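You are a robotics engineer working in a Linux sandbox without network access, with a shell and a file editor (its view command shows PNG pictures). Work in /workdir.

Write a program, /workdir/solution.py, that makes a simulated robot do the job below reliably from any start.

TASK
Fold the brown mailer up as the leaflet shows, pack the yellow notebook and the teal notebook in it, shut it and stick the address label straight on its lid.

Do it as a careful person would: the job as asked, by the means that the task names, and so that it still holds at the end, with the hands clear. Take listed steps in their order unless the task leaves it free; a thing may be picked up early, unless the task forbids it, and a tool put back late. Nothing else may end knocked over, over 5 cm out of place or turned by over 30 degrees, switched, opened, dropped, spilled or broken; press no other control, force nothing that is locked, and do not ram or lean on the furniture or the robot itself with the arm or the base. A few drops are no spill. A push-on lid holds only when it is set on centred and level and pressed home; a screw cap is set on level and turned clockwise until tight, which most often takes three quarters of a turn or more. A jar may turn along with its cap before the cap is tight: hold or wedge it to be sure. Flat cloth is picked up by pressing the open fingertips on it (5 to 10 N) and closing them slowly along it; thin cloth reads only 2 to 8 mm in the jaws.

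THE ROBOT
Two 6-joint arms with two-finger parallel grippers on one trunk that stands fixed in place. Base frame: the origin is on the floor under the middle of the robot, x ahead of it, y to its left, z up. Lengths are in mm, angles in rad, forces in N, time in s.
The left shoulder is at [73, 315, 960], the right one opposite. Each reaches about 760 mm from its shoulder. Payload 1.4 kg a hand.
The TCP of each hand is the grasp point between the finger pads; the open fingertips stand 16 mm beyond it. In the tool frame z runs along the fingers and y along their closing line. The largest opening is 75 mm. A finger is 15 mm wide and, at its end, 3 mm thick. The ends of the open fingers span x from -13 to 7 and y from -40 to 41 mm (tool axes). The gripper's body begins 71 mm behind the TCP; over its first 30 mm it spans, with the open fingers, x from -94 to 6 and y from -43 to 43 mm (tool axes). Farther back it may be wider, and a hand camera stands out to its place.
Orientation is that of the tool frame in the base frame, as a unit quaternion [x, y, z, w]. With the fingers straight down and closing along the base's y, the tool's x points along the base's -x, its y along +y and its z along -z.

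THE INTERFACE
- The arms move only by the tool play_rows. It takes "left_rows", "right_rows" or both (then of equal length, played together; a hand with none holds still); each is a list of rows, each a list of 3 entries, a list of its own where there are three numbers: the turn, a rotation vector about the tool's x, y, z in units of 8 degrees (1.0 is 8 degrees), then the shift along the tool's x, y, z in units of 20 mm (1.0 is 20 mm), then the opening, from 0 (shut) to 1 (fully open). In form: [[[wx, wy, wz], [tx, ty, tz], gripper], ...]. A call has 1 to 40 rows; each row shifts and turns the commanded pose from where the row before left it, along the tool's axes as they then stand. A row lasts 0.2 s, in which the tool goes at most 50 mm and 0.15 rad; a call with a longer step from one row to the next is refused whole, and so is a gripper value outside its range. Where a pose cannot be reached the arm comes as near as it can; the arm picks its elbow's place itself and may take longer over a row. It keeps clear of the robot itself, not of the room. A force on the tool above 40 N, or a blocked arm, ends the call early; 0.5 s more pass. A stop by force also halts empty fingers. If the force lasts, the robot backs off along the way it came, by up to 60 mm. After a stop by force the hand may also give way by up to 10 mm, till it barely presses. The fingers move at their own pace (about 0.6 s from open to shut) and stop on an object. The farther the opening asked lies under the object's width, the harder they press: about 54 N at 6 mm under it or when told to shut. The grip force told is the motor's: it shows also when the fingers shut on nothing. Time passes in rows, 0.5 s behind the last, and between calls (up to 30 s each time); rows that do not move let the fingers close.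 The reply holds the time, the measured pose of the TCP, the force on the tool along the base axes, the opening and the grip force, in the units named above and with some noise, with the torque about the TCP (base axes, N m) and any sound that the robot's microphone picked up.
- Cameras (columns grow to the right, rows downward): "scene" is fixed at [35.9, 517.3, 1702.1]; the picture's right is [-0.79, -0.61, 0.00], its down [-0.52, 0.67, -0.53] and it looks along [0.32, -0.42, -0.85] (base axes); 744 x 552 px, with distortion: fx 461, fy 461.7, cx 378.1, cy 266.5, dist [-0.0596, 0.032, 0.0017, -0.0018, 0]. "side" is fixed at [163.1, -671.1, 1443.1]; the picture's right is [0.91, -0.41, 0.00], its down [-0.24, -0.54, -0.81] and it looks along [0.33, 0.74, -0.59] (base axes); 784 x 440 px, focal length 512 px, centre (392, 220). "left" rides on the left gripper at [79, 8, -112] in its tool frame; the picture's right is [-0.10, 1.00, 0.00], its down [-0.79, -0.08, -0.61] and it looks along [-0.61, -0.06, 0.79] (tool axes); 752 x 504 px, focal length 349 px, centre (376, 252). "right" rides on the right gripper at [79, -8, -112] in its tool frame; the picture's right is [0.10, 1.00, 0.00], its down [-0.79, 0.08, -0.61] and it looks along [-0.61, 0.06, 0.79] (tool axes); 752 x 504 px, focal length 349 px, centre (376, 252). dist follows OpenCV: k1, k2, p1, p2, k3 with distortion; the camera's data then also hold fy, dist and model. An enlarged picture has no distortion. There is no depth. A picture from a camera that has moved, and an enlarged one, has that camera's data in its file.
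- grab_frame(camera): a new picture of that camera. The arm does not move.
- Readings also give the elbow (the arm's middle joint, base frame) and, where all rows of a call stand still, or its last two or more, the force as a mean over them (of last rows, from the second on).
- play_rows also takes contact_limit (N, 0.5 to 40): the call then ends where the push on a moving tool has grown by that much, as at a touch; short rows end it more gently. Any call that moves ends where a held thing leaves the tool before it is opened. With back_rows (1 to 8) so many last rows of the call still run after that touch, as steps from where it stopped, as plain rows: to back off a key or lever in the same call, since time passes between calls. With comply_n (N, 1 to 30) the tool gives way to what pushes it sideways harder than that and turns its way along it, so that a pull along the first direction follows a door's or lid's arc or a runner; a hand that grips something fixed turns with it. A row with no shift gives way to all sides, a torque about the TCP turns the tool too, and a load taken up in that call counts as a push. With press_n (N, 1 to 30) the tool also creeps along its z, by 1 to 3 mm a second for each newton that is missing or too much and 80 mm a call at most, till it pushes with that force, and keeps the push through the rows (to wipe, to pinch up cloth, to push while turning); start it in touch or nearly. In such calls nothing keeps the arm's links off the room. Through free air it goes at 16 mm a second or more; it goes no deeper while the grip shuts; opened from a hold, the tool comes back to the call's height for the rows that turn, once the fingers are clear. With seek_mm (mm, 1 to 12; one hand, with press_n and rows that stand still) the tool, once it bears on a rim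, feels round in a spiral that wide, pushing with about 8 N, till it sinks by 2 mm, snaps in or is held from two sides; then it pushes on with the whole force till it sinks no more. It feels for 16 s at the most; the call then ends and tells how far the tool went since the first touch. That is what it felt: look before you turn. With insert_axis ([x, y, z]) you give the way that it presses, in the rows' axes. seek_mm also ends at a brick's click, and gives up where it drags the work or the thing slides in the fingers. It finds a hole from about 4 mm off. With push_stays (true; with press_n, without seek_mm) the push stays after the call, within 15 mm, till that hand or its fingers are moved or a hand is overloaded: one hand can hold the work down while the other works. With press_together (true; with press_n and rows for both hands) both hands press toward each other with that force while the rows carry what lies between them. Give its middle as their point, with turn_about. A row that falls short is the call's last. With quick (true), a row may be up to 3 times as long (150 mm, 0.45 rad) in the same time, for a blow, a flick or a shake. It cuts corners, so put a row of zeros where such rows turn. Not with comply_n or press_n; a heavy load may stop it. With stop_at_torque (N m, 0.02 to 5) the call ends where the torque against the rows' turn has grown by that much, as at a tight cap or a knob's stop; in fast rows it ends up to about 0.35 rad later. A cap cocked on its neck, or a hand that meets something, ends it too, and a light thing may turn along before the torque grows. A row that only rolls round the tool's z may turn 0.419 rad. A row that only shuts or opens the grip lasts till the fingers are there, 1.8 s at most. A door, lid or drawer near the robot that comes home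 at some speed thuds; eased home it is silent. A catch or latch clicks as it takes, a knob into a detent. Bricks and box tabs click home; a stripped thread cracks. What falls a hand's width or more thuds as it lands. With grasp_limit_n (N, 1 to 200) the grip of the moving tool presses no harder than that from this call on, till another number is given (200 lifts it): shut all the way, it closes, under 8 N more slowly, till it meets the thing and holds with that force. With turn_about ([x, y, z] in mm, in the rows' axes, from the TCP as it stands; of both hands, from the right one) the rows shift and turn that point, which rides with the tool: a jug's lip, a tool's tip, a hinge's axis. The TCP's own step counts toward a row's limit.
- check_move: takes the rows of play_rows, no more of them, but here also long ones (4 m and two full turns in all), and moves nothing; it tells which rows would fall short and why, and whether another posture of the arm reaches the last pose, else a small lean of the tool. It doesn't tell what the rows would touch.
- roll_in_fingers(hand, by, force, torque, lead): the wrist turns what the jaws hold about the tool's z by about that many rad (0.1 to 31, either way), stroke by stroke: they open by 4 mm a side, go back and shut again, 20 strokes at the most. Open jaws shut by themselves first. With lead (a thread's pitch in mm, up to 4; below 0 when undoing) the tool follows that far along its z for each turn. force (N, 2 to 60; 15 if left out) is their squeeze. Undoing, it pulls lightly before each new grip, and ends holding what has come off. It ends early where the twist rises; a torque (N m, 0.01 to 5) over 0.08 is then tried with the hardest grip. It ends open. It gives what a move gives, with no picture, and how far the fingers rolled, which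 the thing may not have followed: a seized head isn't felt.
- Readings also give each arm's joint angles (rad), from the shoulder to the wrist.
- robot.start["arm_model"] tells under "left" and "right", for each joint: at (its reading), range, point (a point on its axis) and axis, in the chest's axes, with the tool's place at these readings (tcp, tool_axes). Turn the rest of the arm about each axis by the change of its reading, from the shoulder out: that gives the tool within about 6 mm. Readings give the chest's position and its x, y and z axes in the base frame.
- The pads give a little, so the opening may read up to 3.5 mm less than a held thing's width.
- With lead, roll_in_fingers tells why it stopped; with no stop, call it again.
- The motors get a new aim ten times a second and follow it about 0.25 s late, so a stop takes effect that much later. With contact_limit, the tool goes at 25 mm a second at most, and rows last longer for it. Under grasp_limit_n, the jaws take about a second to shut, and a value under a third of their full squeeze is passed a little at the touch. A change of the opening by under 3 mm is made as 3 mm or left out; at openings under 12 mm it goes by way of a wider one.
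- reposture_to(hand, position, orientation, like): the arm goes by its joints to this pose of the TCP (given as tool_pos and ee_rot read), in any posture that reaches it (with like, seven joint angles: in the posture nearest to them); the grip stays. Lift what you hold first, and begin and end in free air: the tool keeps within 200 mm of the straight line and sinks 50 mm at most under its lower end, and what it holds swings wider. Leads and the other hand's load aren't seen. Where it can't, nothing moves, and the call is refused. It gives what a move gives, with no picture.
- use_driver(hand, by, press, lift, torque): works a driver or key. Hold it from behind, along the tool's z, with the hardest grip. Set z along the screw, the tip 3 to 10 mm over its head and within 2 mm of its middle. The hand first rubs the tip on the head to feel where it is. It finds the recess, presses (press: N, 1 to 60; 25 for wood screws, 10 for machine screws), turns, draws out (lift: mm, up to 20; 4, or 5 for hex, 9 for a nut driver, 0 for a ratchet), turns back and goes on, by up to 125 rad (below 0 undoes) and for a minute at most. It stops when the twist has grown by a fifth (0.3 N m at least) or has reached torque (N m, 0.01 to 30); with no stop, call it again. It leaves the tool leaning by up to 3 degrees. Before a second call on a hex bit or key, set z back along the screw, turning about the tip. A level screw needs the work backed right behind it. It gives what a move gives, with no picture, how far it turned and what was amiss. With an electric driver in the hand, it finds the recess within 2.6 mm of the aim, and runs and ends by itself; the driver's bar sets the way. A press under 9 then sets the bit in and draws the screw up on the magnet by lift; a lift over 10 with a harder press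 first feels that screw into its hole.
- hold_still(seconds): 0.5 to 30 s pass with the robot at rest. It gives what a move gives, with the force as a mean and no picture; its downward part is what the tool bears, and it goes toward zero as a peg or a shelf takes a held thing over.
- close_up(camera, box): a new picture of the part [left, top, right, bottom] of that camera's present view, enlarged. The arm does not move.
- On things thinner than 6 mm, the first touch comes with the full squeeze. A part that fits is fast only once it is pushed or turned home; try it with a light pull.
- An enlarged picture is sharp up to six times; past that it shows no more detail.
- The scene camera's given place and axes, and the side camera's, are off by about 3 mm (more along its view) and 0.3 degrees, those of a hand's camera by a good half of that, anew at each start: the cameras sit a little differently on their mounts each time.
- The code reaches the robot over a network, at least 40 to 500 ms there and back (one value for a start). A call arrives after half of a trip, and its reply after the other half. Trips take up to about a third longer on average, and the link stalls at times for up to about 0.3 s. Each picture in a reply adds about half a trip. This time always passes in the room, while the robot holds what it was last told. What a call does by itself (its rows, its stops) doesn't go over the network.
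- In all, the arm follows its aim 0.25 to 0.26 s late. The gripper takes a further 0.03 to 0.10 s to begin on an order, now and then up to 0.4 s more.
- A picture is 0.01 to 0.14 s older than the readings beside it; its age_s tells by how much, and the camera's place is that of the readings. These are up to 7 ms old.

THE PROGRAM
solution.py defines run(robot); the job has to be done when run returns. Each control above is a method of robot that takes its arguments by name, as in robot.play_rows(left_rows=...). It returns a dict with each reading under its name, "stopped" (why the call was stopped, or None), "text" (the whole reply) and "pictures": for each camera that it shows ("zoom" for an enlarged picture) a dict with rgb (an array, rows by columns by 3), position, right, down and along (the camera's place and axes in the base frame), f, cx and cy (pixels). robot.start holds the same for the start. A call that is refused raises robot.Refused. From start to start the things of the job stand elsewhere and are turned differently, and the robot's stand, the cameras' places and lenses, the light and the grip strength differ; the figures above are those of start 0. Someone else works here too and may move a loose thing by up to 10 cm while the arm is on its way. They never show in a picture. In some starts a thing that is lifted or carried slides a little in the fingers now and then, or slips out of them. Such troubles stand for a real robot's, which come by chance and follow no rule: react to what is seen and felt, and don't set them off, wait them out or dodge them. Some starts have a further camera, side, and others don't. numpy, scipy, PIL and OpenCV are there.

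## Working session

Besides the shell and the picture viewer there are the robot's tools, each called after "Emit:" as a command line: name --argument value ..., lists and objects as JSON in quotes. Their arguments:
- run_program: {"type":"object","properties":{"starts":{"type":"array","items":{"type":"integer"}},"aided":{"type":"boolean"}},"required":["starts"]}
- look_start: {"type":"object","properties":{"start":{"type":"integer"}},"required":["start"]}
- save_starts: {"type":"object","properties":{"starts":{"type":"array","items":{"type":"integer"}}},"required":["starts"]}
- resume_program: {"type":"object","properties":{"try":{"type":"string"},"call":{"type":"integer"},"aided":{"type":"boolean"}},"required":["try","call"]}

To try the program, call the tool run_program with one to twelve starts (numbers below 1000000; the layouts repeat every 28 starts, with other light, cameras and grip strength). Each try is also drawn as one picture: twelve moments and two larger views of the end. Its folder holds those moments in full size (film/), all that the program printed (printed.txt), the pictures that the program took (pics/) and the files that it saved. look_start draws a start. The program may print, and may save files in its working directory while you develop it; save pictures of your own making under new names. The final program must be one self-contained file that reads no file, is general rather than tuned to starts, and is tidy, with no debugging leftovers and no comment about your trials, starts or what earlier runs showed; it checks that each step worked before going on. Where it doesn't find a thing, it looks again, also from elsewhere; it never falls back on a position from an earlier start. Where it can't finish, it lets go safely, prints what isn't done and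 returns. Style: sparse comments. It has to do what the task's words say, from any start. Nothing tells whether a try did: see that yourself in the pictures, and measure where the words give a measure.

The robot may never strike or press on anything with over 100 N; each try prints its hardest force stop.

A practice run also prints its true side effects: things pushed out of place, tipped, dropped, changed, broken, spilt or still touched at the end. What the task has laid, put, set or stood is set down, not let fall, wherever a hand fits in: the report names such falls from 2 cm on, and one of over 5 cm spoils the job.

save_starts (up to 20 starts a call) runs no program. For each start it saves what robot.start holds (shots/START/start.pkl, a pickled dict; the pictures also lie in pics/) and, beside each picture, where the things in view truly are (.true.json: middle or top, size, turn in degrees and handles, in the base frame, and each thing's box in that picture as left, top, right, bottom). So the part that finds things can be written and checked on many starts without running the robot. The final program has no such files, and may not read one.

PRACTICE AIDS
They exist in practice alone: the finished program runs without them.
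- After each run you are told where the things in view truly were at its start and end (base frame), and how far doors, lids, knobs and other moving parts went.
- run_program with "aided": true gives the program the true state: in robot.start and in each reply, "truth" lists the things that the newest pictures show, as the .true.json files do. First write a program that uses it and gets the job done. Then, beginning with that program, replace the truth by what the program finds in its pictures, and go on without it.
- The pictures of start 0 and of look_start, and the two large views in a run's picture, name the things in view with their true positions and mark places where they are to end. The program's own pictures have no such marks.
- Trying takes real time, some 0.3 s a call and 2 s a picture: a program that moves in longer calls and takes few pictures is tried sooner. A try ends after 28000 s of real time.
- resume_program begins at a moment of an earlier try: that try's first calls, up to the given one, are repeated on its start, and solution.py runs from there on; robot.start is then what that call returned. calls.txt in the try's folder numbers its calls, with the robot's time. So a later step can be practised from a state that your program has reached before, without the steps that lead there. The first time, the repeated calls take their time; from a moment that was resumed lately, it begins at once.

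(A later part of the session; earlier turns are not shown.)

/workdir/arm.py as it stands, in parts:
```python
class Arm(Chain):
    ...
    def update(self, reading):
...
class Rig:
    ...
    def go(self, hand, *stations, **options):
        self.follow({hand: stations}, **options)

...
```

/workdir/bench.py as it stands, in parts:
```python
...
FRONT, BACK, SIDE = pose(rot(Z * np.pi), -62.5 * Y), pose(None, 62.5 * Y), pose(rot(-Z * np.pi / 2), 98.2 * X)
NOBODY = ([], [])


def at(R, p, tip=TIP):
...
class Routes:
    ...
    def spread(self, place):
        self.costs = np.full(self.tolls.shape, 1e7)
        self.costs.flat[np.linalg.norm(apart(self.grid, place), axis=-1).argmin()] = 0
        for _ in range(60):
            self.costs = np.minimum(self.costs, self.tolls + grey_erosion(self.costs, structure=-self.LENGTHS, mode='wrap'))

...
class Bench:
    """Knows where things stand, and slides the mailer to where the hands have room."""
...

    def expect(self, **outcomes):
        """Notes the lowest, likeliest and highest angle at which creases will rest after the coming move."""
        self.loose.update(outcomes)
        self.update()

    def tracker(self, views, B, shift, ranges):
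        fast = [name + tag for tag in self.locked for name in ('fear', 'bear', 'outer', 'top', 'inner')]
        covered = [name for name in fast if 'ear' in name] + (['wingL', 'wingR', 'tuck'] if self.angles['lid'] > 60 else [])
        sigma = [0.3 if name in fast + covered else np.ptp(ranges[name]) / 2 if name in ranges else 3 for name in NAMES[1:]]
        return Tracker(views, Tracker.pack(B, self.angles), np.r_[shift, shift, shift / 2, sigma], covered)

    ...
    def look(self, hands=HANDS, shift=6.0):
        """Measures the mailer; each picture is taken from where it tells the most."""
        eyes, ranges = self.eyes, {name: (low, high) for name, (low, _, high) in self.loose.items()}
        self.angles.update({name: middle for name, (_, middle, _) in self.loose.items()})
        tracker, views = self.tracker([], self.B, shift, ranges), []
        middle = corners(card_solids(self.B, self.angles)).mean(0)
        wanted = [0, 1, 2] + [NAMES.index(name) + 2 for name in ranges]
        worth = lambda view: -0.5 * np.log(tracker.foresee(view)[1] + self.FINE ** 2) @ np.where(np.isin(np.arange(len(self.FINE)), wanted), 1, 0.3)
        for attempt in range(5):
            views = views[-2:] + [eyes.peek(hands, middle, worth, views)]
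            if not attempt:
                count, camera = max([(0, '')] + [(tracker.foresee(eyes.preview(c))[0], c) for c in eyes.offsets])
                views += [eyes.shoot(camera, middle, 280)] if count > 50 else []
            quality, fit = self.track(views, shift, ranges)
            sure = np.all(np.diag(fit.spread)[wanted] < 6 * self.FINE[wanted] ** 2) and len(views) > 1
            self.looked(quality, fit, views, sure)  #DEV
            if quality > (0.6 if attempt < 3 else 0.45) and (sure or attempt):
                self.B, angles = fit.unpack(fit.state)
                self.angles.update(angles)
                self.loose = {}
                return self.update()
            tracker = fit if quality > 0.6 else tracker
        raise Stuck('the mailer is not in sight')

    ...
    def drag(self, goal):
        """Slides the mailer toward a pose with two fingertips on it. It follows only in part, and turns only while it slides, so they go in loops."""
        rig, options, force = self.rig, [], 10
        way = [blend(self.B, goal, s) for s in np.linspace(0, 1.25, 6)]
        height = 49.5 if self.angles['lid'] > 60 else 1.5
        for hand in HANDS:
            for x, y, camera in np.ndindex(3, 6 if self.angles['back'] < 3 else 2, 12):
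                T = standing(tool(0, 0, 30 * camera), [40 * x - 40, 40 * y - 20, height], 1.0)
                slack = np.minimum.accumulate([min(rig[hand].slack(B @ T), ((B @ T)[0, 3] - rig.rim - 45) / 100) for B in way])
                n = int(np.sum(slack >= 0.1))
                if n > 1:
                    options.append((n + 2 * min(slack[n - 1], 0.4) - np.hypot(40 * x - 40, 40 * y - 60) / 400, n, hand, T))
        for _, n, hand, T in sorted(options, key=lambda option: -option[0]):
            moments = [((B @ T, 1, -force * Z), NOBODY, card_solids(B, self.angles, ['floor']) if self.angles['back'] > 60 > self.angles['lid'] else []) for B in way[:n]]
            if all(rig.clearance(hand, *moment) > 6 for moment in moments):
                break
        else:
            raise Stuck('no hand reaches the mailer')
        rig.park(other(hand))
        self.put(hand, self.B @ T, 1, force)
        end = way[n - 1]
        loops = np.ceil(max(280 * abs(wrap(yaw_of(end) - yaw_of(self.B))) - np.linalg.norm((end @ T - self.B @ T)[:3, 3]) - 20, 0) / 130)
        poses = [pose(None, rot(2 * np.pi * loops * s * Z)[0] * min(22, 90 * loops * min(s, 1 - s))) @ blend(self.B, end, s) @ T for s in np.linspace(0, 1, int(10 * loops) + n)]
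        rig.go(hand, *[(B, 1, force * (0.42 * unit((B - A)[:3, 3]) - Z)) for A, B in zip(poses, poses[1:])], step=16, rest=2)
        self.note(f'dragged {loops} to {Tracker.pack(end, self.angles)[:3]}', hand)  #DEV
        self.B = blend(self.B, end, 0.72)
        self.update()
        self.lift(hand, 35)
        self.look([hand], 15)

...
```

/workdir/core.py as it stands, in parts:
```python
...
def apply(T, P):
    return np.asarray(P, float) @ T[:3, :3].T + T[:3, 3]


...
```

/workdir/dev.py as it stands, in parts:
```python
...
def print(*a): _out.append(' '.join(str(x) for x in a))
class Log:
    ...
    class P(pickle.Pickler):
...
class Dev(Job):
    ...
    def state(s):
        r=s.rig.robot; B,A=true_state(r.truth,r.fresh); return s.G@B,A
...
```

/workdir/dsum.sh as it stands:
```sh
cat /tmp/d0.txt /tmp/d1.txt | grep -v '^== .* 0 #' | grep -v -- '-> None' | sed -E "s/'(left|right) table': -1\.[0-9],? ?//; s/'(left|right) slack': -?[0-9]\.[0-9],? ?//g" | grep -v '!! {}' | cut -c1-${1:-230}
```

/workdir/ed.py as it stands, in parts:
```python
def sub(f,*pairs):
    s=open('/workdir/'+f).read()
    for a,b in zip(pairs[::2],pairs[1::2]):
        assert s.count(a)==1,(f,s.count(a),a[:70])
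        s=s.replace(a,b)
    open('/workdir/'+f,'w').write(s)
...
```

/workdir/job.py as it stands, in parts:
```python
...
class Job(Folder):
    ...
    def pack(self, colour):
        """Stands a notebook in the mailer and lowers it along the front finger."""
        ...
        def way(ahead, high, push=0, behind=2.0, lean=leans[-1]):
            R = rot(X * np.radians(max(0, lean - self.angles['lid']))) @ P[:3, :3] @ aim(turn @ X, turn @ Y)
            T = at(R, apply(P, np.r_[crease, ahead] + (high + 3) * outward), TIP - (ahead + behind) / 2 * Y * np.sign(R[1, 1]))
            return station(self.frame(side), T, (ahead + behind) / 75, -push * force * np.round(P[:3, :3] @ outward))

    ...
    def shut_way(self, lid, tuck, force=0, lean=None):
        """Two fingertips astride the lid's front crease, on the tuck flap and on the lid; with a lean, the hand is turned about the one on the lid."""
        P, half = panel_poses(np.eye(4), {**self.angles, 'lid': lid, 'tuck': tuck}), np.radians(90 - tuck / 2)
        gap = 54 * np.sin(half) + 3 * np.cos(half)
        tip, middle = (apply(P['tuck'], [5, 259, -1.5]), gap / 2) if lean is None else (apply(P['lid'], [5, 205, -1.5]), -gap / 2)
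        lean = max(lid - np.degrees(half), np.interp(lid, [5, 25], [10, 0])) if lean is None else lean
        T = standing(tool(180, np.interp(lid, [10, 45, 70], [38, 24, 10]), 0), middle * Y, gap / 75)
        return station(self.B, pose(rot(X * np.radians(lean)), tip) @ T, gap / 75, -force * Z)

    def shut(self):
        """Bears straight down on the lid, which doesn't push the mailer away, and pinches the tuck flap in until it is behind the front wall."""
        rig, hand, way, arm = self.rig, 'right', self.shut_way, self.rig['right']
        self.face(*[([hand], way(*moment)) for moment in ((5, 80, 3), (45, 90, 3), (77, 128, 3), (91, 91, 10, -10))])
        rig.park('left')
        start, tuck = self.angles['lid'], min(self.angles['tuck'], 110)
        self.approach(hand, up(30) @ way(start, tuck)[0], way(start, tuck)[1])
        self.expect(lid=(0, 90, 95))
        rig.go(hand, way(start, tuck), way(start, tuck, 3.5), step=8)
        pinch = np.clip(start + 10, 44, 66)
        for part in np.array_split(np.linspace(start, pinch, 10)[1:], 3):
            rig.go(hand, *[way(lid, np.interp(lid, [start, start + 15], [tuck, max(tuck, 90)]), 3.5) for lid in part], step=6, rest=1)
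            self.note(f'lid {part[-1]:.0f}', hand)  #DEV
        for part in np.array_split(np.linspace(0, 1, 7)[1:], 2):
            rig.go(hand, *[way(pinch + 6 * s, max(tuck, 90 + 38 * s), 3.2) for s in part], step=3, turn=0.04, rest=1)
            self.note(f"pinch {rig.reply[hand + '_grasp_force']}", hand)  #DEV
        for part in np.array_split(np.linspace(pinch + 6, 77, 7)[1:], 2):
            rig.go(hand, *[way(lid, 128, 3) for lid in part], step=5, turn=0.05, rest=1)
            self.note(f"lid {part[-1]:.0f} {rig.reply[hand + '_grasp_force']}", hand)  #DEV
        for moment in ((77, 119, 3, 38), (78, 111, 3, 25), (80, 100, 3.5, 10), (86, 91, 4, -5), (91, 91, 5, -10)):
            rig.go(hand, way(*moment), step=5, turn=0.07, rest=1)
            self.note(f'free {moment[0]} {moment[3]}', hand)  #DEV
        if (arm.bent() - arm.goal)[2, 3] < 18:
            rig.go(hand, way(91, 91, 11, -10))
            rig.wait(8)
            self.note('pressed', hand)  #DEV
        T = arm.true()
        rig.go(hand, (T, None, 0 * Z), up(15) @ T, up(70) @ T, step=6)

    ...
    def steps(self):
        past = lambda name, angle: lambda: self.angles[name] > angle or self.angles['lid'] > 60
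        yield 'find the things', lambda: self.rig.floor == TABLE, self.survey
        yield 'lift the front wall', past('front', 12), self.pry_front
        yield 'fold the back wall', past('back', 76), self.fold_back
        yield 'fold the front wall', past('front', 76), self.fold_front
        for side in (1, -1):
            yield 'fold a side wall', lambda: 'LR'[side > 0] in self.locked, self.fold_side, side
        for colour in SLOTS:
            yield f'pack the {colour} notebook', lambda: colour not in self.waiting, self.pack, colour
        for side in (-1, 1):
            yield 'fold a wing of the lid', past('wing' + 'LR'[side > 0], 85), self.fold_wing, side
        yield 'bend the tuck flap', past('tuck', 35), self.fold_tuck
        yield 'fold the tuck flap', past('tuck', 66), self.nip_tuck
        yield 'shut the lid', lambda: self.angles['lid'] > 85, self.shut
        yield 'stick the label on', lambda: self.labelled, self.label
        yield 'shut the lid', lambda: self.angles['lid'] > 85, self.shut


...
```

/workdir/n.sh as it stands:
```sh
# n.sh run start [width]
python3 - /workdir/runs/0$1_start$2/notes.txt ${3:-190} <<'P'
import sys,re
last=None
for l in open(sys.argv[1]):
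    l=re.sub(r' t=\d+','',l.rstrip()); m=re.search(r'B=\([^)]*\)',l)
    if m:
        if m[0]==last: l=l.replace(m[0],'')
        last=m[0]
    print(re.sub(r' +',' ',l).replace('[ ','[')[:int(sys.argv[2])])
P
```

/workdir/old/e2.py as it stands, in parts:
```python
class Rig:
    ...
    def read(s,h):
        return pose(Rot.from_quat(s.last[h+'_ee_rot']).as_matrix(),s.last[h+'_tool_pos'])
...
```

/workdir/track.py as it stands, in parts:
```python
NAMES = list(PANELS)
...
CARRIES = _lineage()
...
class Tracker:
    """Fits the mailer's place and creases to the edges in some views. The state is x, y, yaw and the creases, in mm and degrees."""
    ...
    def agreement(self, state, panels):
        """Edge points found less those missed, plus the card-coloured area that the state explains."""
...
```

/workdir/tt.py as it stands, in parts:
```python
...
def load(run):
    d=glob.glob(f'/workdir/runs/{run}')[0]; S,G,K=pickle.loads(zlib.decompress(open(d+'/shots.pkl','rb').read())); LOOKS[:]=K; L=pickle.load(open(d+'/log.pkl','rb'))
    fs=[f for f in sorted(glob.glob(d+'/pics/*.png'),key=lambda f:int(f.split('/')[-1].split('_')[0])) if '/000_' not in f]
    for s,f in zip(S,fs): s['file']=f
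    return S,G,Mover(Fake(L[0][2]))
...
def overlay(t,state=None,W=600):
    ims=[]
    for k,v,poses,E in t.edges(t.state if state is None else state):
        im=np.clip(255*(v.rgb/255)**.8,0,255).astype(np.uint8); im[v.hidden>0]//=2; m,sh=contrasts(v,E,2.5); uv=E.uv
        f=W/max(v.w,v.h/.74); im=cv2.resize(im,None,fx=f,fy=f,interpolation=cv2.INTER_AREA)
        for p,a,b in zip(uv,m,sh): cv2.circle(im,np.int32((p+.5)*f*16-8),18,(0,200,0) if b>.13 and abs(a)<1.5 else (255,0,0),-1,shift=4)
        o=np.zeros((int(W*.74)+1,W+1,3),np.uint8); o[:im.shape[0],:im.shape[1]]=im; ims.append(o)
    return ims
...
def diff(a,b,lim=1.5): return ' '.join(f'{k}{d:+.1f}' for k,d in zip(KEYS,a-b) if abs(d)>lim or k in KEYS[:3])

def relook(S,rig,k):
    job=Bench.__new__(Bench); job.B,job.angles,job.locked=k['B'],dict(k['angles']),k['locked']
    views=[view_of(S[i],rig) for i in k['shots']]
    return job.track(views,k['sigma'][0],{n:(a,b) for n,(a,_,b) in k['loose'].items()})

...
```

```bash
cd /workdir; bash dsum.sh 200 | grep -E '####|!!|STUCK|share' | cut -c1-150 | head -90; bash n.sh 64 1 170
```

```text
######## 0
######## 2
######## 3
    peeled  !! {'cmd margin': -0.1, }
######## 4
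    share notebook holder 0.8787878787878788
######## 5
######## 6
######## 7
######## 8
    end !! {'right slack': -31.0, 'cmd margin': -11.9}
######## 9
    end !! {'right slack': -31.0, 'cmd margin': -11.9}
######## 10
######## 11
######## 12
######## 14
######## 15
######## 16
    ridge !! {'cmd stand': -2.3}
######## 17
######## 18
    touch !! {'hands': 4.8}
######## 19
######## 21
    ridge !! {'cmd stand': -2.1}
######## 22
######## 23
== fold the tuck flap 0 #523 real=1143 cpu=1
settle [403.9 -5.9 -90.8] 3 -> None -7 1
glance 112/127
arc #526 B=(404.3,-6.5,-90.9) tuck=111 lid=10 |r e=[2.7 -15.8 -10.8] F=[1. 0.9 -4.9] w=36
arc #527 tuck=132 lid=4 |r e=[2.3 -7.7 5. ] F=[-1.3 1.9 -6.7] w=21
look q=0.83 n=406 risi err: y+1.9 #533 tuck=73 lid=-0
== shut the lid 0 #534 real=1164 cpu=2
settle [405.1 -4.6 -90.9] 3 -> None -7 1
glance 89/93 x-1.0
lid 14 #538 tuck=100 lid=12 back=92 |r e=[4.4 -2.1 -5.2] F=[0.6 -0.6 -2.8] w=39
lid 29 #539 tuck=102 lid=21 |r e=[4.1 3. -1.2] F=[0.5 -1. -3.1] w=40
lid 44 #540 tuck=94 lid=44 |r e=[3.8 -1.9 -2.3] F=[0.2 0.1 -2.7] w=40
pinch 2.3 #541 tuck=102 lid=52 |r e=[5.4 -9. -6.4] F=[0.5 0.3 -1.6] w=32
pinch 1.7 #542 B=(404.7,-6.7,-90.8) tuck=109 lid=59 |r e=[6.6 -14.3 -10.9] F=[0.8 1. -1.1] w=27
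lid 64 1.9 #543 B=(407.6,-7.3,-90.3) tuck=106 lid=72 |r e=[6.1 -10.4 -12.2] F=[0.3 0.7 -0.6] w=27
 [544] stopped in r .. stopped in row 6 (right hand): the held thing left the tool; the commanded pose is now the measured one
lid 77 0.2 #545 B=(416.5,-5.4,-88.5) tuck=100 lid=77 |r e=[3.9 -2.1 0.4] F=[-0.5 -0.2 -2.1] w=26
free 77 38 #546 B=(416.1,-5.4,-88.3) tuck=98 lid=80 |r e=[2.7 -2. -4.3] F=[0.1 -1. -1.8] w=29
free 78 25 #547 tuck=97 lid=82 |r e=[3. -3.2 -6. ] F=[0.3 -1.1 -0.6] w=32
free 80 10 #548 tuck=96 lid=83 front=90 |r e=[2.8 -0.8 -5.3] F=[0.2 -1.1 -0.8] w=36
free 86 -5 #549 tuck=90 lid=90 |r e=[2.2 -0.8 -7.8] F=[0.3 -0.8 -0.4] w=39
free 91 -10 #550 tuck=89 lid=91 |r e=[3. 0.7 -2.4] F=[-0.3 -0.5 -4. ] w=38
pressed #552 |r e=[3. 0.3 -3.4] F=[-0.3 -0.3 -11.4] w=38
resync right [1.7 1. -3.2]
resync right [3. -4.7 3.4]
look q=0.82 n=288 risi err: lid-5.8 #559 B=(416.2,-5.4,-88.4)
== stick the label on 0 #560 real=1220 cpu=4
settle [417. -4.6 -88.3] 7 -> None -3 1
resync right [0.9 2.1 -2.6]
found label #562 [430.2 -349.8 761.5] -121.4 [0.84] err [3.3 -0.2 0. ] 2.6
found label #564 [428.8 -347.4 761.5] -123.7 [0.84, 0.8] err [1.9 2.2 0. ] 0.3
fit right [18.8 -14.3 35.2] 14.1
found label near #567 [429.4 -349.9 762.7] -124.6 [0.41] err [2.5 -0.3 1.2] -0.6
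gripped L[344.4 0.9 78.5] yaw-36 tilt1 #570 |r e=[-1.4 1.4 1.2] F=[0.1 0.1 0.4] w=0
peeled L[334.9 -17.8 133.5] yaw-36 tilt25 #571 |r e=[2.1 1. -0.3] F=[-1.8 -1.4 0.7] w=0
above L[4.5 10.5 99.5] yaw0 tilt41 #572 B=(416.3,-5.4,-88.3) |r e=[2.1 -0.3 -0.4] F=[0. 0. 0.1] w=0
resync left [-0.7 -4.7 -1.9]
found label held #574 [429.4 -11.2 858.8] -87.6 [0.72] err [3.5 -1.6 -2.2] 0.4
fit left [-67.2 30.6 -5.8 32.2 347. ] 20.0
glance 46/48
down 55 L[-3.6 9.7 86.5] yaw0 tilt41 #579 B=(416.3,-5.5,-88.4) |r e=[1. 0.3 0.7] F=[0.3 -0.3 0. ] w=0
down 35 L[-4.7 4.7 71.5] yaw0 tilt33 #580 |r e=[0.5 1. 1.7] F=[-0.3 0.4 0.2] w=0
down 20 L[-4.8 2.7 64.5] yaw0 tilt19 #581 |r e=[0.1 0.6 0.9] F=[-0.2 0.4 0.2] w=0
down 5 L[-4.8 1.7 57.5] yaw0 tilt1 #582 |r e=[0.3 1.2 3. ] F=[-0.2 0.2 0. ] w=0
fit left [-10.9 24.3 -9. 28.2 319.5] 20.0
let go L[-4.6 -0.9 47.5] yaw-0 tilt0 #588 B=(414.9,-5.1,-88.8) |r e=[1.3 0.8 0.5] F=[-0.1 -0.1 0.2] w=15 |l e=[-3.8 -2.7 -2.6] F=[0.9 0.4 -6.3] w=0
fit left [15.] 20.0
dabbed L[-4.6 -0.6 47.5] yaw-0 tilt2 #593 B=(414.6,-5.2,-88.9) |l e=[-4.5 0.9 -2.1] F=[-0.2 -0.5 2.5] w=34
look q=0.84 n=306 lesc err: x+1.2 y+1.1 lid-9.9 #597 B=(414.8,-5.4,-88.9)
found label stuck #599 [413.4 -1.7 811. ] -88.7 [0.96, -2.75, -4.25, 0.0] err [-0.5 -1.1 2. ] 0.3
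look q=0.86 n=284 lesc err: x+1.7 lid-7.6 #603 B=(414.6,-5.2,-88.9)
== shut the lid 0 #604 real=1350 cpu=14
settle [416.3 -5.7 -88.8] 7 -> None -3 1
glance 50/59 y+1.3
lid 78 #609 B=(414.8,-5.4,-88.9) |r e=[7.9 -13. -9.9] F=[-0.3 0.8 -1. ] w=46
lid 72 #610 |r e=[8. -12.7 -12.4] F=[0.3 -0.5 0.8] w=46
lid 66 #611 |r e=[7.4 -11. -12.1] F=[0. -0.3 0.2] w=46
pinch 0.0 #612 |r e=[9.8 -11.5 -14.3] F=[-0. 0.3 -0.2] w=33
pinch 0.1 #613 B=(422.5,-3.4,-88.5) |r e=[7.5 -8. -7.1] F=[-0.8 2.3 -2.7] w=27
lid 74 0.1 #614 B=(427.0,-2.2,-88.1) |r e=[6.4 -4.1 -3.4] F=[-0.7 1.5 -3.3] w=27
lid 77 0.0 #615 B=(428.6,-1.5,-88.1) |r e=[6. -2.3 1.2] F=[-1.2 2.8 -4.9] w=27
free 77 38 #616 |r e=[6.7 -12.4 -14.5] F=[-0.1 0.9 -1.3] w=30
free 78 25 #617 |r e=[7. -11.3 -11.6] F=[0.1 -0. 0.1] w=33
free 80 10 #618 |r e=[6.4 -11.1 -11.3] F=[0.1 -0.2 0.3] w=36
free 86 -5 #619 |r e=[4.3 -6.3 -8. ] F=[0. 0.1 -0.9] w=39
free 91 -10 #620 |r e=[4.3 -5.8 -0.9] F=[-0.4 0.4 -4.8] w=39
pressed #622 |r e=[4.4 -6.6 -1.6] F=[-0.2 0.5 -10.7] w=39
look q=0.84 n=315 lesc err: y+1.3 lid-7.0 #627 B=(428.5,-1.6,-88.0)
== shut the lid 1 #627 real=1392 cpu=15
settle [427.9 -0.4 -88.2] 11 -> None 1 1
lid 78 #631 B=(428.6,-1.5,-88.1) |r e=[6.3 -12.2 -10.8] F=[0. 0.3 -0.8] w=45
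lid 72 #632 |r e=[7.5 -12.6 -13.5] F=[0. -0.2 0.1] w=45
lid 66 #633 |r e=[6.7 -12.2 -10.5] F=[-0.2 0.4 -1. ] w=45
pinch 0.0 #634 |r e=[8.2 -12.2 -14.7] F=[-0.2 1.2 -0.5] w=33
pinch 0.4 #635 B=(432.2,-1.1,-87.8) |r e=[9. -11.9 -17. ] F=[-0.6 1.6 -0.3] w=26
lid 74 0.0 #636 B=(434.1,-0.7,-87.8) |r e=[6.8 -10.2 -15.3] F=[-0.4 1.4 -0.2] w=26
lid 77 0.1 #637 |r e=[8.5 -8.9 -17.1] F=[-0.3 -0.1 0.9] w=26
free 77 38 #638 |r e=[6.6 -11. -14.4] F=[0. -0.1 0.2] w=29
free 78 25 #639 |r e=[6.5 -12.1 -12.3] F=[0.1 0.1 0.2] w=32
free 80 10 #640 |r e=[5.1 -10.6 -11.3] F=[0.2 -0.1 -0.1] w=38
free 86 -5 #641 B=(434.3,-0.6,-87.5) |r e=[3.7 -7.6 -6.5] F=[-0.1 0.6 -2.5] w=41
free 91 -10 #642 |r e=[3.6 -7.1 1.4] F=[-0.4 0.5 -5.6] w=41
pressed #644 |r e=[4.2 -6.9 -0.1] F=[-0.6 0.7 -13.3] w=41
look q=0.84 n=315 risc err: y+1.1 back+2.0 lid-7.6 #649 
== shut the lid 2 #649 real=1434 cpu=17
settle [434.3 0.6 -87.5] 13 -> [400 0 270] 1 2
dragged 0.0 to [391.4 -0.1 -90.6] #653 B=(395.3,-3.9,-90.3) |l e=[-1.3 -0.3 -2.9] F=[-0.1 -4.6 -9.8] w=75
look q=0.82 n=282 lesi err: y+1.5 lid-8.7 #657 B=(395.1,-3.6,-90.0)
settle [394.4 -2.1 -90.3] 2 -> None -8 3
lid 77 #661 B=(394.9,-3.6,-90.2) |r e=[7.6 -11.8 -12.9] F=[-0.1 0.2 -0.7] w=45
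lid 71 #662 |r e=[6.5 -11.6 -11.9] F=[0.1 0.1 -0.3] w=45
lid 66 #663 |r e=[6. -10.2 -8.4] F=[-0.1 0.4 -0.8] w=45
pinch 0.1 #664 |r e=[7.6 -11.5 -13.2] F=[-0.2 1.6 -1.7] w=33
pinch 0.1 #665 B=(401.5,-1.9,-90.3) |r e=[7.1 -8. -8.4] F=[-1. 2.5 -2.1] w=27
lid 74 0.1 #666 B=(405.8,-1.5,-90.7) |r e=[5.1 -4.2 -4.2] F=[-1. 2.2 -3.1] w=27
lid 77 0.1 #667 B=(407.2,-0.5,-90.8) |r e=[3.4 -2.5 1.1] F=[-1.5 3.5 -4.5] w=27
free 77 38 #668 |r e=[7.6 -10. -14.4] F=[0.2 -0.6 0.3] w=30
free 78 25 #669 |r e=[5.6 -11.9 -11.4] F=[-0.2 1.1 -1.6] w=33
free 80 10 #670 |r e=[6.8 -9.9 -10.7] F=[0.1 0.2 -0. ] w=36
free 86 -5 #671 |r e=[4.8 -6.3 -8.3] F=[-0.2 0.2 -1.4] w=39
free 91 -10 #672 |r e=[4.7 -6.7 -1.1] F=[-0.3 0.4 -4.2] w=39
pressed #674 |r e=[4.7 -6.5 -2.3] F=[-0.3 0.4 -11. ] w=39
look q=0.86 n=347 risc err: lid-3.5 #679 B=(407.3,-0.5,-90.9)
== END 0 #681 real=1498 cpu=19
L[-4. -0.4 47.5] yaw-0 tilt2[0.5 11.6 5.5] tilt180[-4.5 12.5 12.5] tilt180 #681 B=(407.2,-0.6,-90.9)
```

```bash
cd /workdir; cat tt.py tk.py; cat vis.py | sed -n 1,163p
```

```text
"""helpers: views + truth from a run's shots"""
import sys; _a=sys.argv; sys.argv=_a[:1]
from off import *
sys.argv=_a
import ut
def load(run):
    d=glob.glob(f'/workdir/runs/{run}')[0]; S,G,K=pickle.loads(zlib.decompress(open(d+'/shots.pkl','rb').read())); LOOKS[:]=K; L=pickle.load(open(d+'/log.pkl','rb'))
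    fs=[f for f in sorted(glob.glob(d+'/pics/*.png'),key=lambda f:int(f.split('/')[-1].split('_')[0])) if '/000_' not in f]
    for s,f in zip(S,fs): s['file']=f
    return S,G,Mover(Fake(L[0][2]))
def view_of(s,rig):
    v=View(ut.loadpic(s['file']),s['gain']); v.told=v.T; v.T=s['T']; v.camera=s['camera']
    for h in HANDS: rig[h].q,rig[h].width,rig[h].errors=s['q'][h]
    v.hidden=np.unpackbits(s['hidden'])[:v.h*v.w].reshape(v.h,v.w); return v
def state_of(s,G):
    B,A=true_state(s['truth'],s['fresh']); B=G@B
    return np.r_[B[:2,3],np.degrees(yaw_of(B)),[A.get(n,0) for n in NAMES[1:]]]
def overlay(t,state=None,W=600):
    ims=[]
    for k,v,poses,E in t.edges(t.state if state is None else state):
        im=np.clip(255*(v.rgb/255)**.8,0,255).astype(np.uint8); im[v.hidden>0]//=2; m,sh=contrasts(v,E,2.5); uv=E.uv
        f=W/max(v.w,v.h/.74); im=cv2.resize(im,None,fx=f,fy=f,interpolation=cv2.INTER_AREA)
        for p,a,b in zip(uv,m,sh): cv2.circle(im,np.int32((p+.5)*f*16-8),18,(0,200,0) if b>.13 and abs(a)<1.5 else (255,0,0),-1,shift=4)
        o=np.zeros((int(W*.74)+1,W+1,3),np.uint8); o[:im.shape[0],:im.shape[1]]=im; ims.append(o)
    return ims
KEYS=['x','y','yaw']+NAMES[1:]
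def diff(a,b,lim=1.5): return ' '.join(f'{k}{d:+.1f}' for k,d in zip(KEYS,a-b) if abs(d)>lim or k in KEYS[:3])

def relook(S,rig,k):
    job=Bench.__new__(Bench); job.B,job.angles,job.locked=k['B'],dict(k['angles']),k['locked']
    views=[view_of(S[i],rig) for i in k['shots']]
    return job.track(views,k['sigma'][0],{n:(a,b) for n,(a,_,b) in k['loose'].items()})

def setg(**k):
    import off; off.__dict__.update(k)
from tt import *
import sys
tot=[];t0=time.time()
for run in sys.argv[1].split(','):
    S,G,rig=load(run); K=[k for k in LOOKS if 'true' in k]
    for k in eval('K['+(sys.argv[2] if len(sys.argv)>2 else ':')+']'):
        q,t=relook(S,rig,k); d=np.where(k['sigma']>.5,t.state-k['true'],0); tot.append(np.r_[q,d])
        if np.abs(d[3:]).max()>3.5 or np.abs(d[:3]).max()>2 or q<.65: print(run[4:],k['n'],round(q,2),diff(d,0*d,2.9))
tot=np.array(tot); print('q',tot[:,0].mean().round(3),tot[:,0].min().round(2),'rms',' '.join(f'{n}{v:.1f}' for n,v in zip(KEYS,np.sqrt((np.clip(tot[:,1:],-12,12)**2).mean(0)))),'s/look',round((time.time()-t0)/len(tot),2))


def camera_pose(pic):
    U, _, V = np.linalg.svd(np.column_stack([pic['right'], pic['down'], pic['along']]))
    return pose(U @ V, pic['position'])


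class View:
    """One picture with its camera; T is the camera's pose (right, down, along)."""

    def __init__(self, pic, gain=None):
        self.rgb = np.asarray(pic['rgb'], np.uint8)
        self.T = camera_pose(pic)
        self.f = np.array([pic['f'], pic.get('fy') or pic['f']])
        self.c = np.array([pic['cx'], pic['cy']]) - 0.5
        self.dist = pic.get('dist')
        self.h, self.w = self.rgb.shape[:2]
        self.gain = self.balance() if gain is None else gain
        r, _, b = self.colours()
        self.warm, self.maps = r - b, {}

    def colours(self):
        return cv2.GaussianBlur(self.rgb * self.gain.astype(np.float32), (0, 0), 0.7).transpose(2, 0, 1)

    def brightness(self):
        if 'grey' not in self.maps:
            self.maps['grey'] = self.rgb @ np.float32([0.4, 0.5, 0.1])
        return self.maps['grey']

    def balance(self):
        px = self.rgb[::4, ::4].reshape(-1, 3).astype(float)
        hi, lo = px.max(1), px.min(1)
        grey = px[(hi - lo < 0.24 * hi) & (hi > 70) & (hi < 250)]
        if len(grey) < 200:
            return np.ones(3)
        grey = grey[grey[:, 1] >= np.percentile(grey[:, 1], 40)]
        return np.median(grey[:, 1:2] / grey, axis=0)

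    def hide(self, parts):
        self.hidden = self.cover(parts, 4)

    def clear(self, uv):
        """Whether points of the picture show the room, and not the robot."""
        ij = np.clip(uv, 0, [self.w - 1, self.h - 1]).astype(int)
        return self.inside(uv) & (self.hidden[ij[..., 1], ij[..., 0]] == 0)

    def share(self, P):
        """How many of the points are in sight, as a share."""
        uv = self.project(P)
        return np.mean(self.inside(uv, 6) & self.clear(uv) & ((P - self.T[:3, 3]) @ self.T[:3, 2] > 60))

    def shows(self, colour):
        """Per pixel, from 1 where the colour shows to -1 where it doesn't; 0 behind the robot."""
        if colour not in self.maps:
            r, g, b = self.colours()
            if colour == 'card':
                seen = 2.0 * ((r - b > 0.24 * r) & (r - b < 0.66 * r) & (g > 0.62 * r) & (g < 0.9 * r) & (r > 40)) - 1
            elif colour == 'teal':
                seen = ((np.minimum(g, 1.6 * b) - r) / (g + 15) - 0.15) / 0.1
            elif colour == 'yellow':
                seen = np.minimum((g - b) / (g + 15) - 0.39, 2 * (g / (r + 5) - 0.66)) / 0.07
            elif colour == 'white':
                seen = (b / (r + 5) - 0.76) / 0.18
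            else:
                seen = (b / np.percentile(b[::4, ::4], 90) - 0.6) / 0.35
            self.maps[colour] = np.where(self.hidden > 0, 0, np.clip(seen, -1, 1)).astype(np.float32)
        return self.maps[colour]

    def cover(self, parts, pad):
        """Where the solids show in the picture."""
        mask = np.zeros((self.h, self.w), np.uint8)
        for solid, T in parts:
            C = apply(inv(self.T) @ T, solid.points)
            C = C[C[:, 2] > 25]
            if len(C) > 2:
                cv2.fillConvexPoly(mask, cv2.convexHull(np.int32(C[:, :2] / C[:, 2:] * self.f + self.c)), 1)
        return cv2.dilate(mask, np.ones((2 * pad + 1, 2 * pad + 1)))

    def project(self, P, T=None):
        T = self.T if T is None else T
        C = (np.asarray(P, float) - T[:3, 3]) @ T[:3, :3]
        xy = C[..., :2] / np.maximum(C[..., 2:], 1)
        if self.dist is not None:
            k1, k2, p1, p2, k3 = self.dist
            x, y = xy[..., 0], xy[..., 1]
            r2 = x * x + y * y
            g = 1 + k1 * r2 + k2 * r2 ** 2 + k3 * r2 ** 3
            xy = np.stack([x * g + 2 * p1 * x * y + p2 * (r2 + 2 * x * x), y * g + p1 * (r2 + 2 * y * y) + 2 * p2 * x * y], -1)
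        return xy * self.f + self.c

    def inside(self, uv, pad=0):
        return (uv[..., 0] >= pad) & (uv[..., 0] < self.w - 1 - pad) & (uv[..., 1] >= pad) & (uv[..., 1] < self.h - 1 - pad)


def sample(image, uv, border=0):
    uv = np.clip(uv, -1e4, 1e4).astype(np.float32)
    flat = uv.reshape(-1, uv.shape[-2], 2) if uv.ndim > 2 else uv[None]
    out = cv2.remap(np.asarray(image, np.float32), flat[..., 0], flat[..., 1], cv2.INTER_LINEAR, borderValue=(border,) * 4)
    return out.reshape(uv.shape[:-1] + image.shape[2:])


def nudge(T, d):
    """T turned by d[:3] (rad) and shifted by d[3:] (mm), both in its own axes."""
    return T @ pose(rot(d[:3]), d[3:])


def solve(residual, x, steps, prior=None, scale=1.0, rounds=3):
    """Robust Gauss-Newton; prior is (mean, sigma). Returns the estimate and its information matrix."""
    x = np.array(x, float)
    mean, sigma = prior if prior is not None else (x.copy(), np.asarray(steps) * 1e4)
    for _ in range(rounds):
        r = residual(x)
        J = np.column_stack([(residual(x + e * s) - r) / s for e, s in zip(np.eye(len(x)), steps)])
        w = 1 / (1 + (r / scale) ** 2) ** 2 / scale ** 2
        H = J.T @ (J * w[:, None]) + np.diag(1 / np.asarray(sigma) ** 2)
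        x -= np.linalg.solve(H, J.T @ (w * r) + (x - mean) / np.asarray(sigma) ** 2)
    return x, H


def _cut_edges(step=4.0):
    """Points on the cut edges of each panel, with the outward direction there."""
    out = {}
    for name, (_, _, _, poly) in PANELS.items():
        pts, nrm = [], []
        for a, b in zip(poly, np.roll(poly, -1, 0)):
            L = np.linalg.norm(b - a)
            n = np.cross((b - a) / L, Z)
            k = max(1, int(L / step))
            for p in a + (b - a) * (np.arange(k)[:, None] + 0.5) / k:
                probe = tuple((p + 0.6 * n)[:2])
                if all(cv2.pointPolygonTest(o[3][:, :2].astype(np.float32), probe, False) < 0 for o in PANELS.values()):
                    pts.append(p)
                    nrm.append(n)
        out[name] = (np.reshape(pts, (-1, 3)), np.reshape(nrm, (-1, 3)))
    return out


CUT = _cut_edges()


def _flat_outline():
    P = np.vstack([c[0] for c in CUT.values()])
    N = np.vstack([c[1] for c in CUT.values()])
    ax, ay = np.abs(P[:, 0]), np.abs(P[:, 1])
    keep = ~((ax < 150) & (ay > 61) & (ay < 67)) & ~((ax > 198) & (np.abs(ay - 33) < 14))
    return P[keep] + 1.5 * Z, N[keep]


FLAT, FLAT_OUT = _flat_outline()


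def find_edges(view, signal, uv, normal, reach, least):
    """Offsets along the normals (px) of the steepest fall of signal, and whether there is one."""
    t = np.arange(-reach - 1, reach + 1.1, 0.5 if reach < 8 else 1.0)
    line = uv[:, None] + t[None, :, None] * normal[:, None]
    v = sample(signal, line)
    fall = (v[:, :-2] - v[:, 2:]) / (t[2] - t[0])
    fall[~view.clear(line[:, 1:-1])] = 0
    i = np.argmax(fall * (1 - 0.5 * (t[1:-1] / (reach + 1)) ** 2), 1).clip(1, fall.shape[1] - 2)
    k = np.arange(len(uv))
    a, b, c = fall[k, i - 1], fall[k, i], fall[k, i + 1]
    shift = np.clip((a - c) / np.minimum(a - 2 * b + c, -1e-6) / 2, -1, 1)
    return t[1:-1][i] + shift * (t[1] - t[0]), (b > least) & (a != 0) & (c != 0)
```

```bash
cd /workdir; cat > /tmp/a.py <<'E'
import sys; sys.path.insert(0,'/workdir')
from tt import *
S,G,rig=load('064_start1')
rows=[]
for k in LOOKS[1:5]:
    q,t=relook(S,rig,k); print(k['n'],q,diff(t.state,k['true']),k['loose'],{n:round(k['angles'][n]) for n in ('back','lid','tuck','wingL','wingR','front')}, t.sought.astype(int))
    ims=overlay(t,None,600)
    rows.append(np.hstack(ims[:2]))
cv2.imwrite('/workdir/v/a.png',np.vstack(rows[:3])[...,::-1])
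print(NAMES)
E
python /tmp/a.py
```

```text
559 0.8181818181818182 x+0.8 y+0.8 yaw+0.1 lid-5.8 {'lid': (0, 90, 95)} {'back': 90, 'lid': 90, 'tuck': 72, 'wingL': 89, 'wingR': 91, 'front': 89} [ 0 36  6 75  0  0  0 88  5  2  0  0  0 18 37 21  0]
597 0.8404907975460123 x+1.2 y+1.1 yaw+0.1 lid-9.9 {'lid': (20, 90, 95)} {'back': 92, 'lid': 90, 'tuck': 72, 'wingL': 89, 'wingR': 91, 'front': 88} [ 3 48 38 68  0  0  0 61 26  2  0  0  0 24 35  1  0]
603 0.8585526315789473 x+1.7 y-0.5 yaw+0.1 lid-7.6 {} {'back': 91, 'lid': 81, 'tuck': 72, 'wingL': 89, 'wingR': 91, 'front': 88} [ 2 15 38 67  0  0  0 52 16  8  0  0  0 59 26  1  0]
627 0.8388059701492537 x-0.6 y+1.3 yaw-0.2 lid-7.0 {'lid': (0, 90, 95)} {'back': 91, 'lid': 90, 'tuck': 72, 'wingL': 89, 'wingR': 91, 'front': 88} [ 2 29 37 63  0  0  0 61 26 16  0  0  0 30 50  1  0]
['floor', 'front', 'back', 'lid', 'tuck', 'fearR', 'bearR', 'outerR', 'topR', 'innerR', 'wingR', 'fearL', 'bearL', 'outerL', 'topL', 'innerL', 'wingL']
```

View /workdir/v/a.png

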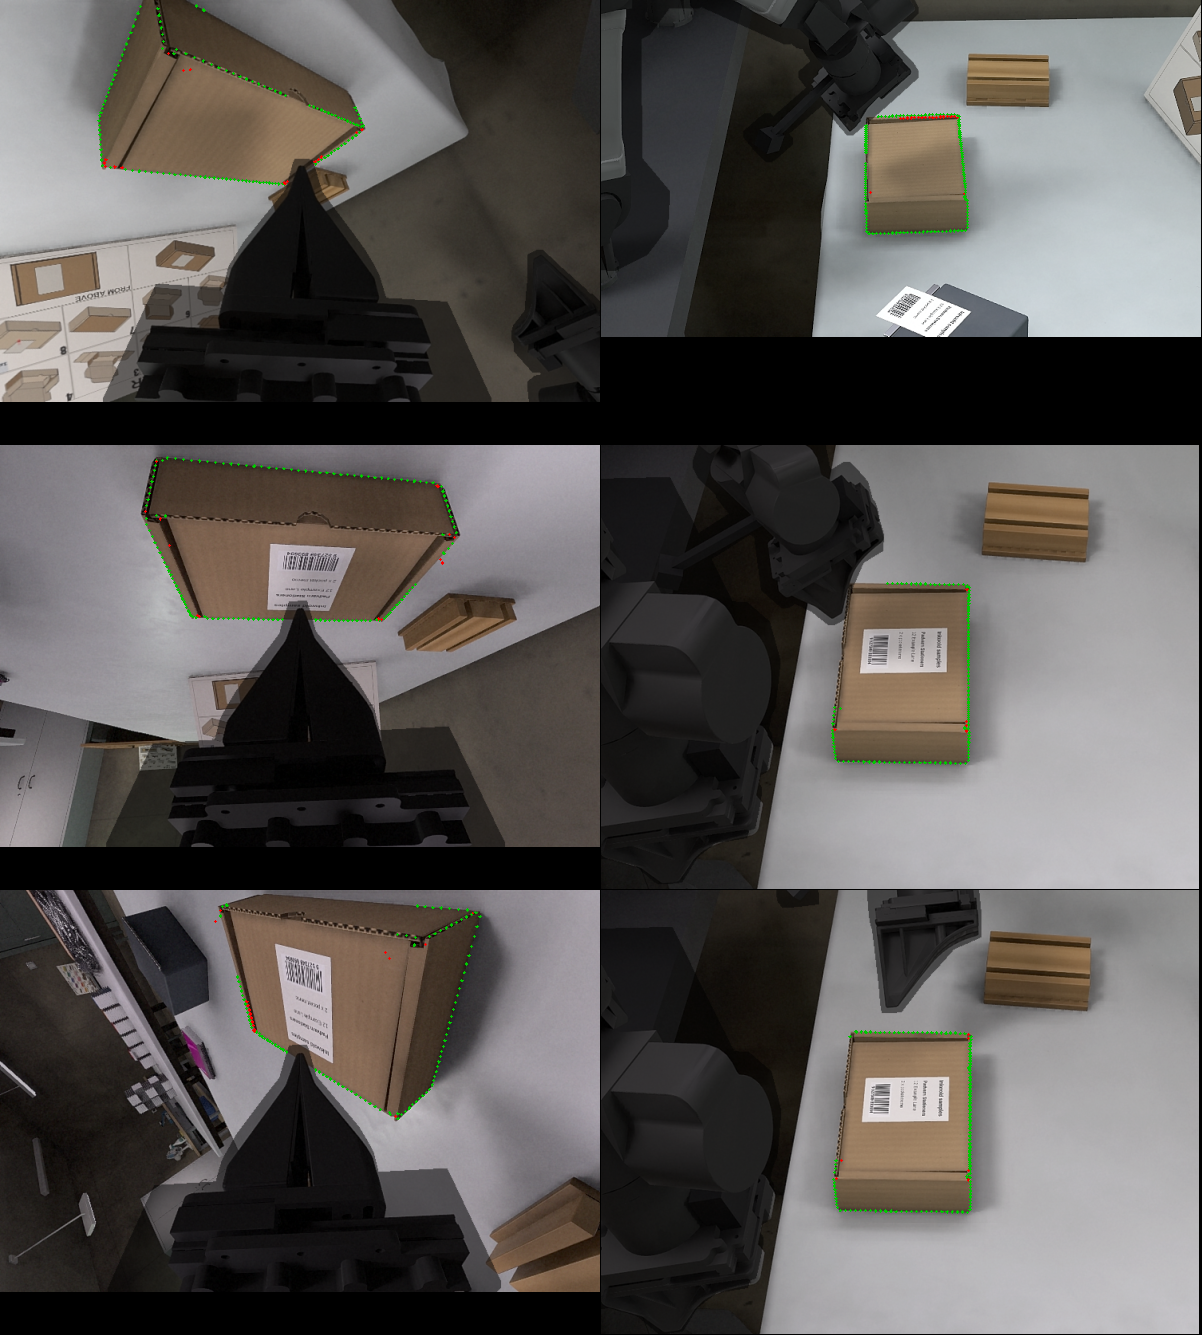

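```bash
cd /workdir; cat > /tmp/a.py <<'E'
import sys; sys.path.insert(0,'/workdir')
from tt import *
def tracker(self, views, B, shift, ranges):
    fast = [name + tag for tag in self.locked for name in ('fear', 'bear', 'outer', 'top', 'inner')]
    covered = [name for name in fast if 'ear' in name]
    sigma = [0.3 if name in fast + covered else np.ptp(ranges[name]) / 2 if name in ranges else 3 for name in NAMES[1:]]
    return Tracker(views, Tracker.pack(B, self.angles), np.r_[shift, shift, shift / 2, sigma], covered)
Bench.tracker=tracker
S,G,rig=load('064_start1')
for k in LOOKS[1:]:
    k['angles'].update(lid=91,tuck=88,wingL=90,wingR=90); k['loose']={'lid':(0,90,93)}
    q,t=relook(S,rig,k); print(k['n'],round(q,2),diff(t.state,k['true']),np.sqrt(t.spread[5,5]).round(1), t.sought.astype(int))
    s=t.state.copy(); out=[]
    for a in range(76,96,2):
        s[5]=a; out.append(t.agreement(s,CARRIES[3]))
    print(np.round(np.array(out)-max(out)))
E
python /tmp/a.py
```

```text
559 0.83 x+1.1 y+0.6 yaw+0.0 lid-7.0 tuck+17.5 0.5 [  1 105   5  75  45   0   0  88   5   2   2   0   0  23  35  15  26]
[-57. -41. -24.   0.  -8. -25. -28. -26. -28. -41.]
597 0.78 x+1.0 y+0.9 yaw+0.1 lid-13.5 tuck+19.3 0.7 [ 3 99 38 69 55  0  0 61 26  2  8  0  0 24 25  1 36]
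[ -1.  -6.  -3.   0.  -4. -14. -16. -22. -22. -23.]
603 0.83 x+1.5 y-0.5 yaw+0.1 lid-8.2 tuck+14.3 0.5 [  3  77  38  69 113   0   0  60  16   8  20   0   0  60  26   1  13]
[-84. -54. -14.   0.  -9. -23. -31. -38. -63. -64.]
627 0.83 x+0.4 y+1.1 yaw-0.1 back+1.5 lid-9.1 tuck+16.0 0.5 [  3 109  38  65  67   0   0  61  22  11  17   0   0  31  49   1  18]
[-55. -19.  -2.   0. -25. -33. -33. -29. -34. -36.]
649 0.83 x+0.4 y+0.9 yaw-0.1 front-1.7 back+2.0 lid-9.5 tuck+16.5 0.5 [ 2 82 36 76 32  0  0 96  4  2  2  0  0 23 42  9 31]
[-42. -21.  -5.   0. -14. -26. -13. -11. -13. -14.]
657 0.79 x+0.2 y+1.4 yaw-0.3 lid-12.3 tuck+19.7 0.6 [ 3 94 32 68 42  0  0 58 26  2  9  0  0 23 31  7 31]
[ -6.   0. -10. -13.  -8.  -8. -14. -20. -21. -23.]
679 0.79 x+0.3 y+0.6 yaw+0.5 back-1.7 lid-5.2 tuck+15.7 0.7 [ 2 86 42 65  8  0  0 96  6  1  3  0  0 23 35  9 27]
[-26. -20. -12.  -9.  -4.   0.  -6. -12. -11. -10.]
```

```bash
cd /workdir; cat >> /tmp/a.py <<'E'
print('all')
for k in LOOKS[1:]:
    k['angles'].update(lid=91,tuck=88,wingL=90,wingR=90); k['loose']={}
    q,t=relook(S,rig,k); print(k['n'],round(q,2),diff(t.state,k['true']))
    s=t.state.copy(); out=[]; s[6]=88
    for a in range(70,96,2):
        s[5]=a; out.append(t.agreement(s,CARRIES[0]))
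    print(np.round(np.array(out)-max(out)))
E
python /tmp/a.py | sed -n '/all/,$p'
```

```text
all
559 0.8 x+1.0 y+0.4 yaw-0.1 back+1.6 lid-2.8 tuck+13.5
[-149. -141. -133. -120.  -98.  -51.   -6.    0.  -16.   -7.   -5.   -4.  -18.]
597 0.88 x+1.0 y+1.1 yaw+0.2 tuck+13.1
[-117. -108.  -90.  -68.  -22.   -0.    0.   -4.  -14.  -15.  -22.  -20.   -8.]
603 0.84 x+1.6 y-0.6 yaw+0.1 lid-7.7 tuck+14.0
[-167. -152. -140. -106.  -56.  -31.  -17.   -8.   -6.    0.  -18.  -26.  -26.]
627 0.79 x+0.4 y+1.1 yaw-0.1 lid-3.2 tuck+10.9
[-139. -129. -112.  -87.  -43.    0.   -6.  -14.  -25.  -28.  -20.  -26.  -25.]
649 0.83 x+0.4 y+0.9 yaw-0.1 front-1.5 back+1.8 lid-8.9 tuck+15.9
[-110.  -99.  -91.  -75.  -56.  -21.    0.   -6.  -23.   -8.   -5.   -7.   -7.]
657 0.84 x+0.2 y+1.5 yaw-0.3 tuck+12.4
[-109.  -96.  -81.  -60.  -45.   -4.    0.   -4.   -1.   -5.  -11.  -13.  -14.]
679 0.82 x+0.3 y+0.7 yaw+0.5 back-1.8 tuck+16.2
[-70. -70. -65. -56. -30. -26. -16.  -7.  -0.   0.  -9.  -6.  -6.]
```

```bash
cd /workdir; mkdir -p old/ctx14 && cp *.py old/ctx14/ && cat ed.py mk.py && cat > /tmp/e.py <<'E'
import sys; sys.path.insert(0,'/workdir')
from ed import *
sub('job.py','''        gap = 54 * np.sin(half) + 3 * np.cos(half)
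        tip, middle = (apply(P['tuck'], [5, 259, -1.5]), gap / 2) if lean is None else (apply(P['lid'], [5, 205, -1.5]), -gap / 2)
''','''        depth = np.interp(tuck, [95, 120], [28, 22]) if lean is None else 22
        gap = 2 * depth * np.sin(half) + 3 * np.cos(half)
        tip, middle = (apply(P['tuck'], [5, 232 + depth, -1.5]), gap / 2) if lean is None else (apply(P['lid'], [5, 232 - depth, -1.5]), -gap / 2)
''')
sub('job.py',"way(pinch + 6 * s, max(tuck, 90 + 38 * s), 3.2) for s in part]","way(pinch, max(tuck, 90 + 38 * s), 3.5 - s) for s in part]")
sub('job.py',"np.array_split(np.linspace(0, 1, 7)[1:], 2)","np.array_split(np.linspace(0, 1, 7)[1:], 3)")
sub('job.py',"""np.array_split(np.linspace(pinch + 6, 77, 7)[1:], 2):
            rig.go(hand, *[way(lid, 128, 3) for lid in part]""","""np.array_split(np.linspace(pinch, 76, 7)[1:], 3):
            rig.go(hand, *[way(lid, 128, 2) for lid in part]""")
sub('job.py',"((77, 119, 3, 38), (78, 111, 3, 25), (80, 100, 3.5, 10)","((77, 119, 2.5, 38), (78, 111, 3, 25), (80, 100, 3.5, 10)")
sub('job.py',"self.angles['lid'] > 85","self.angles['lid'] > 72",2) if 0 else None
s=open('job.py').read().replace("self.angles['lid'] > 85","self.closed()"); open('job.py','w').write(s)
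sub('bench.py',"(['wingL', 'wingR', 'tuck'] if self.angles['lid'] > 60 else [])","['wingL', 'wingR', 'tuck'] * self.closed()")
sub('bench.py',"""                self.angles.update(angles)
                self.loose = {}
""","""                self.angles.update(angles)
                self.angles.update(SHUT if self.closed() else {})
                self.loose = {}
""")
sub('bench.py',"""    def expect(self,""","""    def closed(self):
        \"\"\"A lid whose tuck flap isn't behind the front wall springs up farther than this.\"\"\"
        return bool(self.angles['lid'] > 72)

    def expect(self,""")
sub('bench.py',"NOBODY = ([], [])\n","NOBODY = ([], [])\nSHUT = dict(lid=91, tuck=88, wingL=91, wingR=91)\n")
sub('bench.py',"49.5 if self.angles['lid'] > 60 else 1.5","49.5 if self.closed() else 1.5")
E
python /tmp/e.py; echo "UNTIL=12" > st.py; python mk.py st.py 63 1 10; grep -n "def steps" -A18 job.py | grep yield | cat -n
```

```text
def sub(f,*pairs):
    s=open('/workdir/'+f).read()
    for a,b in zip(pairs[::2],pairs[1::2]):
        assert s.count(a)==1,(f,s.count(a),a[:70])
        s=s.replace(a,b)
    open('/workdir/'+f,'w').write(s)
def cut(f,a,b,new):
    s=open('/workdir/'+f).read(); i=s.index(a); j=s.index(b,i) if b else len(s); assert s.count(a)==1,a
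    open('/workdir/'+f,'w').write(s[:i]+new+s[j:])
"""mk.py steps.py [run# [start] ck#]  -> solution.py"""
import sys,glob,base64
SRC='core model vis arm solid plan track sight bench fold job'.split()
def source(steps,ck=None):
    st=base64.b64encode(open(ck,'rb').read()).decode() if ck else ''
    return ''.join(open(f'/workdir/{f}.py').read() for f in SRC+['dev'])+open(steps).read()+f'\nSTATE={st!r}\n'
def find(args):
    if not args: return None
    run=f'runs/{int(args[0]):03d}_'+(f'start{args[1]}' if len(args)>2 else '*')
    return glob.glob(f'{run}/ck_{args[-1]}_*.pkl')[0]
if __name__=='__main__':
    ck=find(sys.argv[2:]); open('solution.py','w').write(source(sys.argv[1],ck))
    if ck: print('try',ck.split('/')[1],'call',ck[:-4].split('_')[-1])
try 063_start1 call 523
     1	340-        yield 'find the things', lambda: self.rig.floor == TABLE, self.survey
     2	341-        yield 'lift the front wall', past('front', 12), self.pry_front
     3	342-        yield 'fold the back wall', past('back', 76), self.fold_back
     4	343-        yield 'fold the front wall', past('front', 76), self.fold_front
     5	345-            yield 'fold a side wall', lambda: 'LR'[side > 0] in self.locked, self.fold_side, side
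     6	347-            yield f'pack the {colour} notebook', lambda: colour not in self.waiting, self.pack, colour
     7	349-            yield 'fold a wing of the lid', past('wing' + 'LR'[side > 0], 85), self.fold_wing, side
     8	350-        yield 'bend the tuck flap', past('tuck', 35), self.fold_tuck
     9	351-        yield 'fold the tuck flap', past('tuck', 66), self.nip_tuck
    10	352-        yield 'shut the lid', lambda: self.closed(), self.shut
    11	353-        yield 'stick the label on', lambda: self.labelled, self.label
    12	354-        yield 'shut the lid', lambda: self.closed(), self.shut
```

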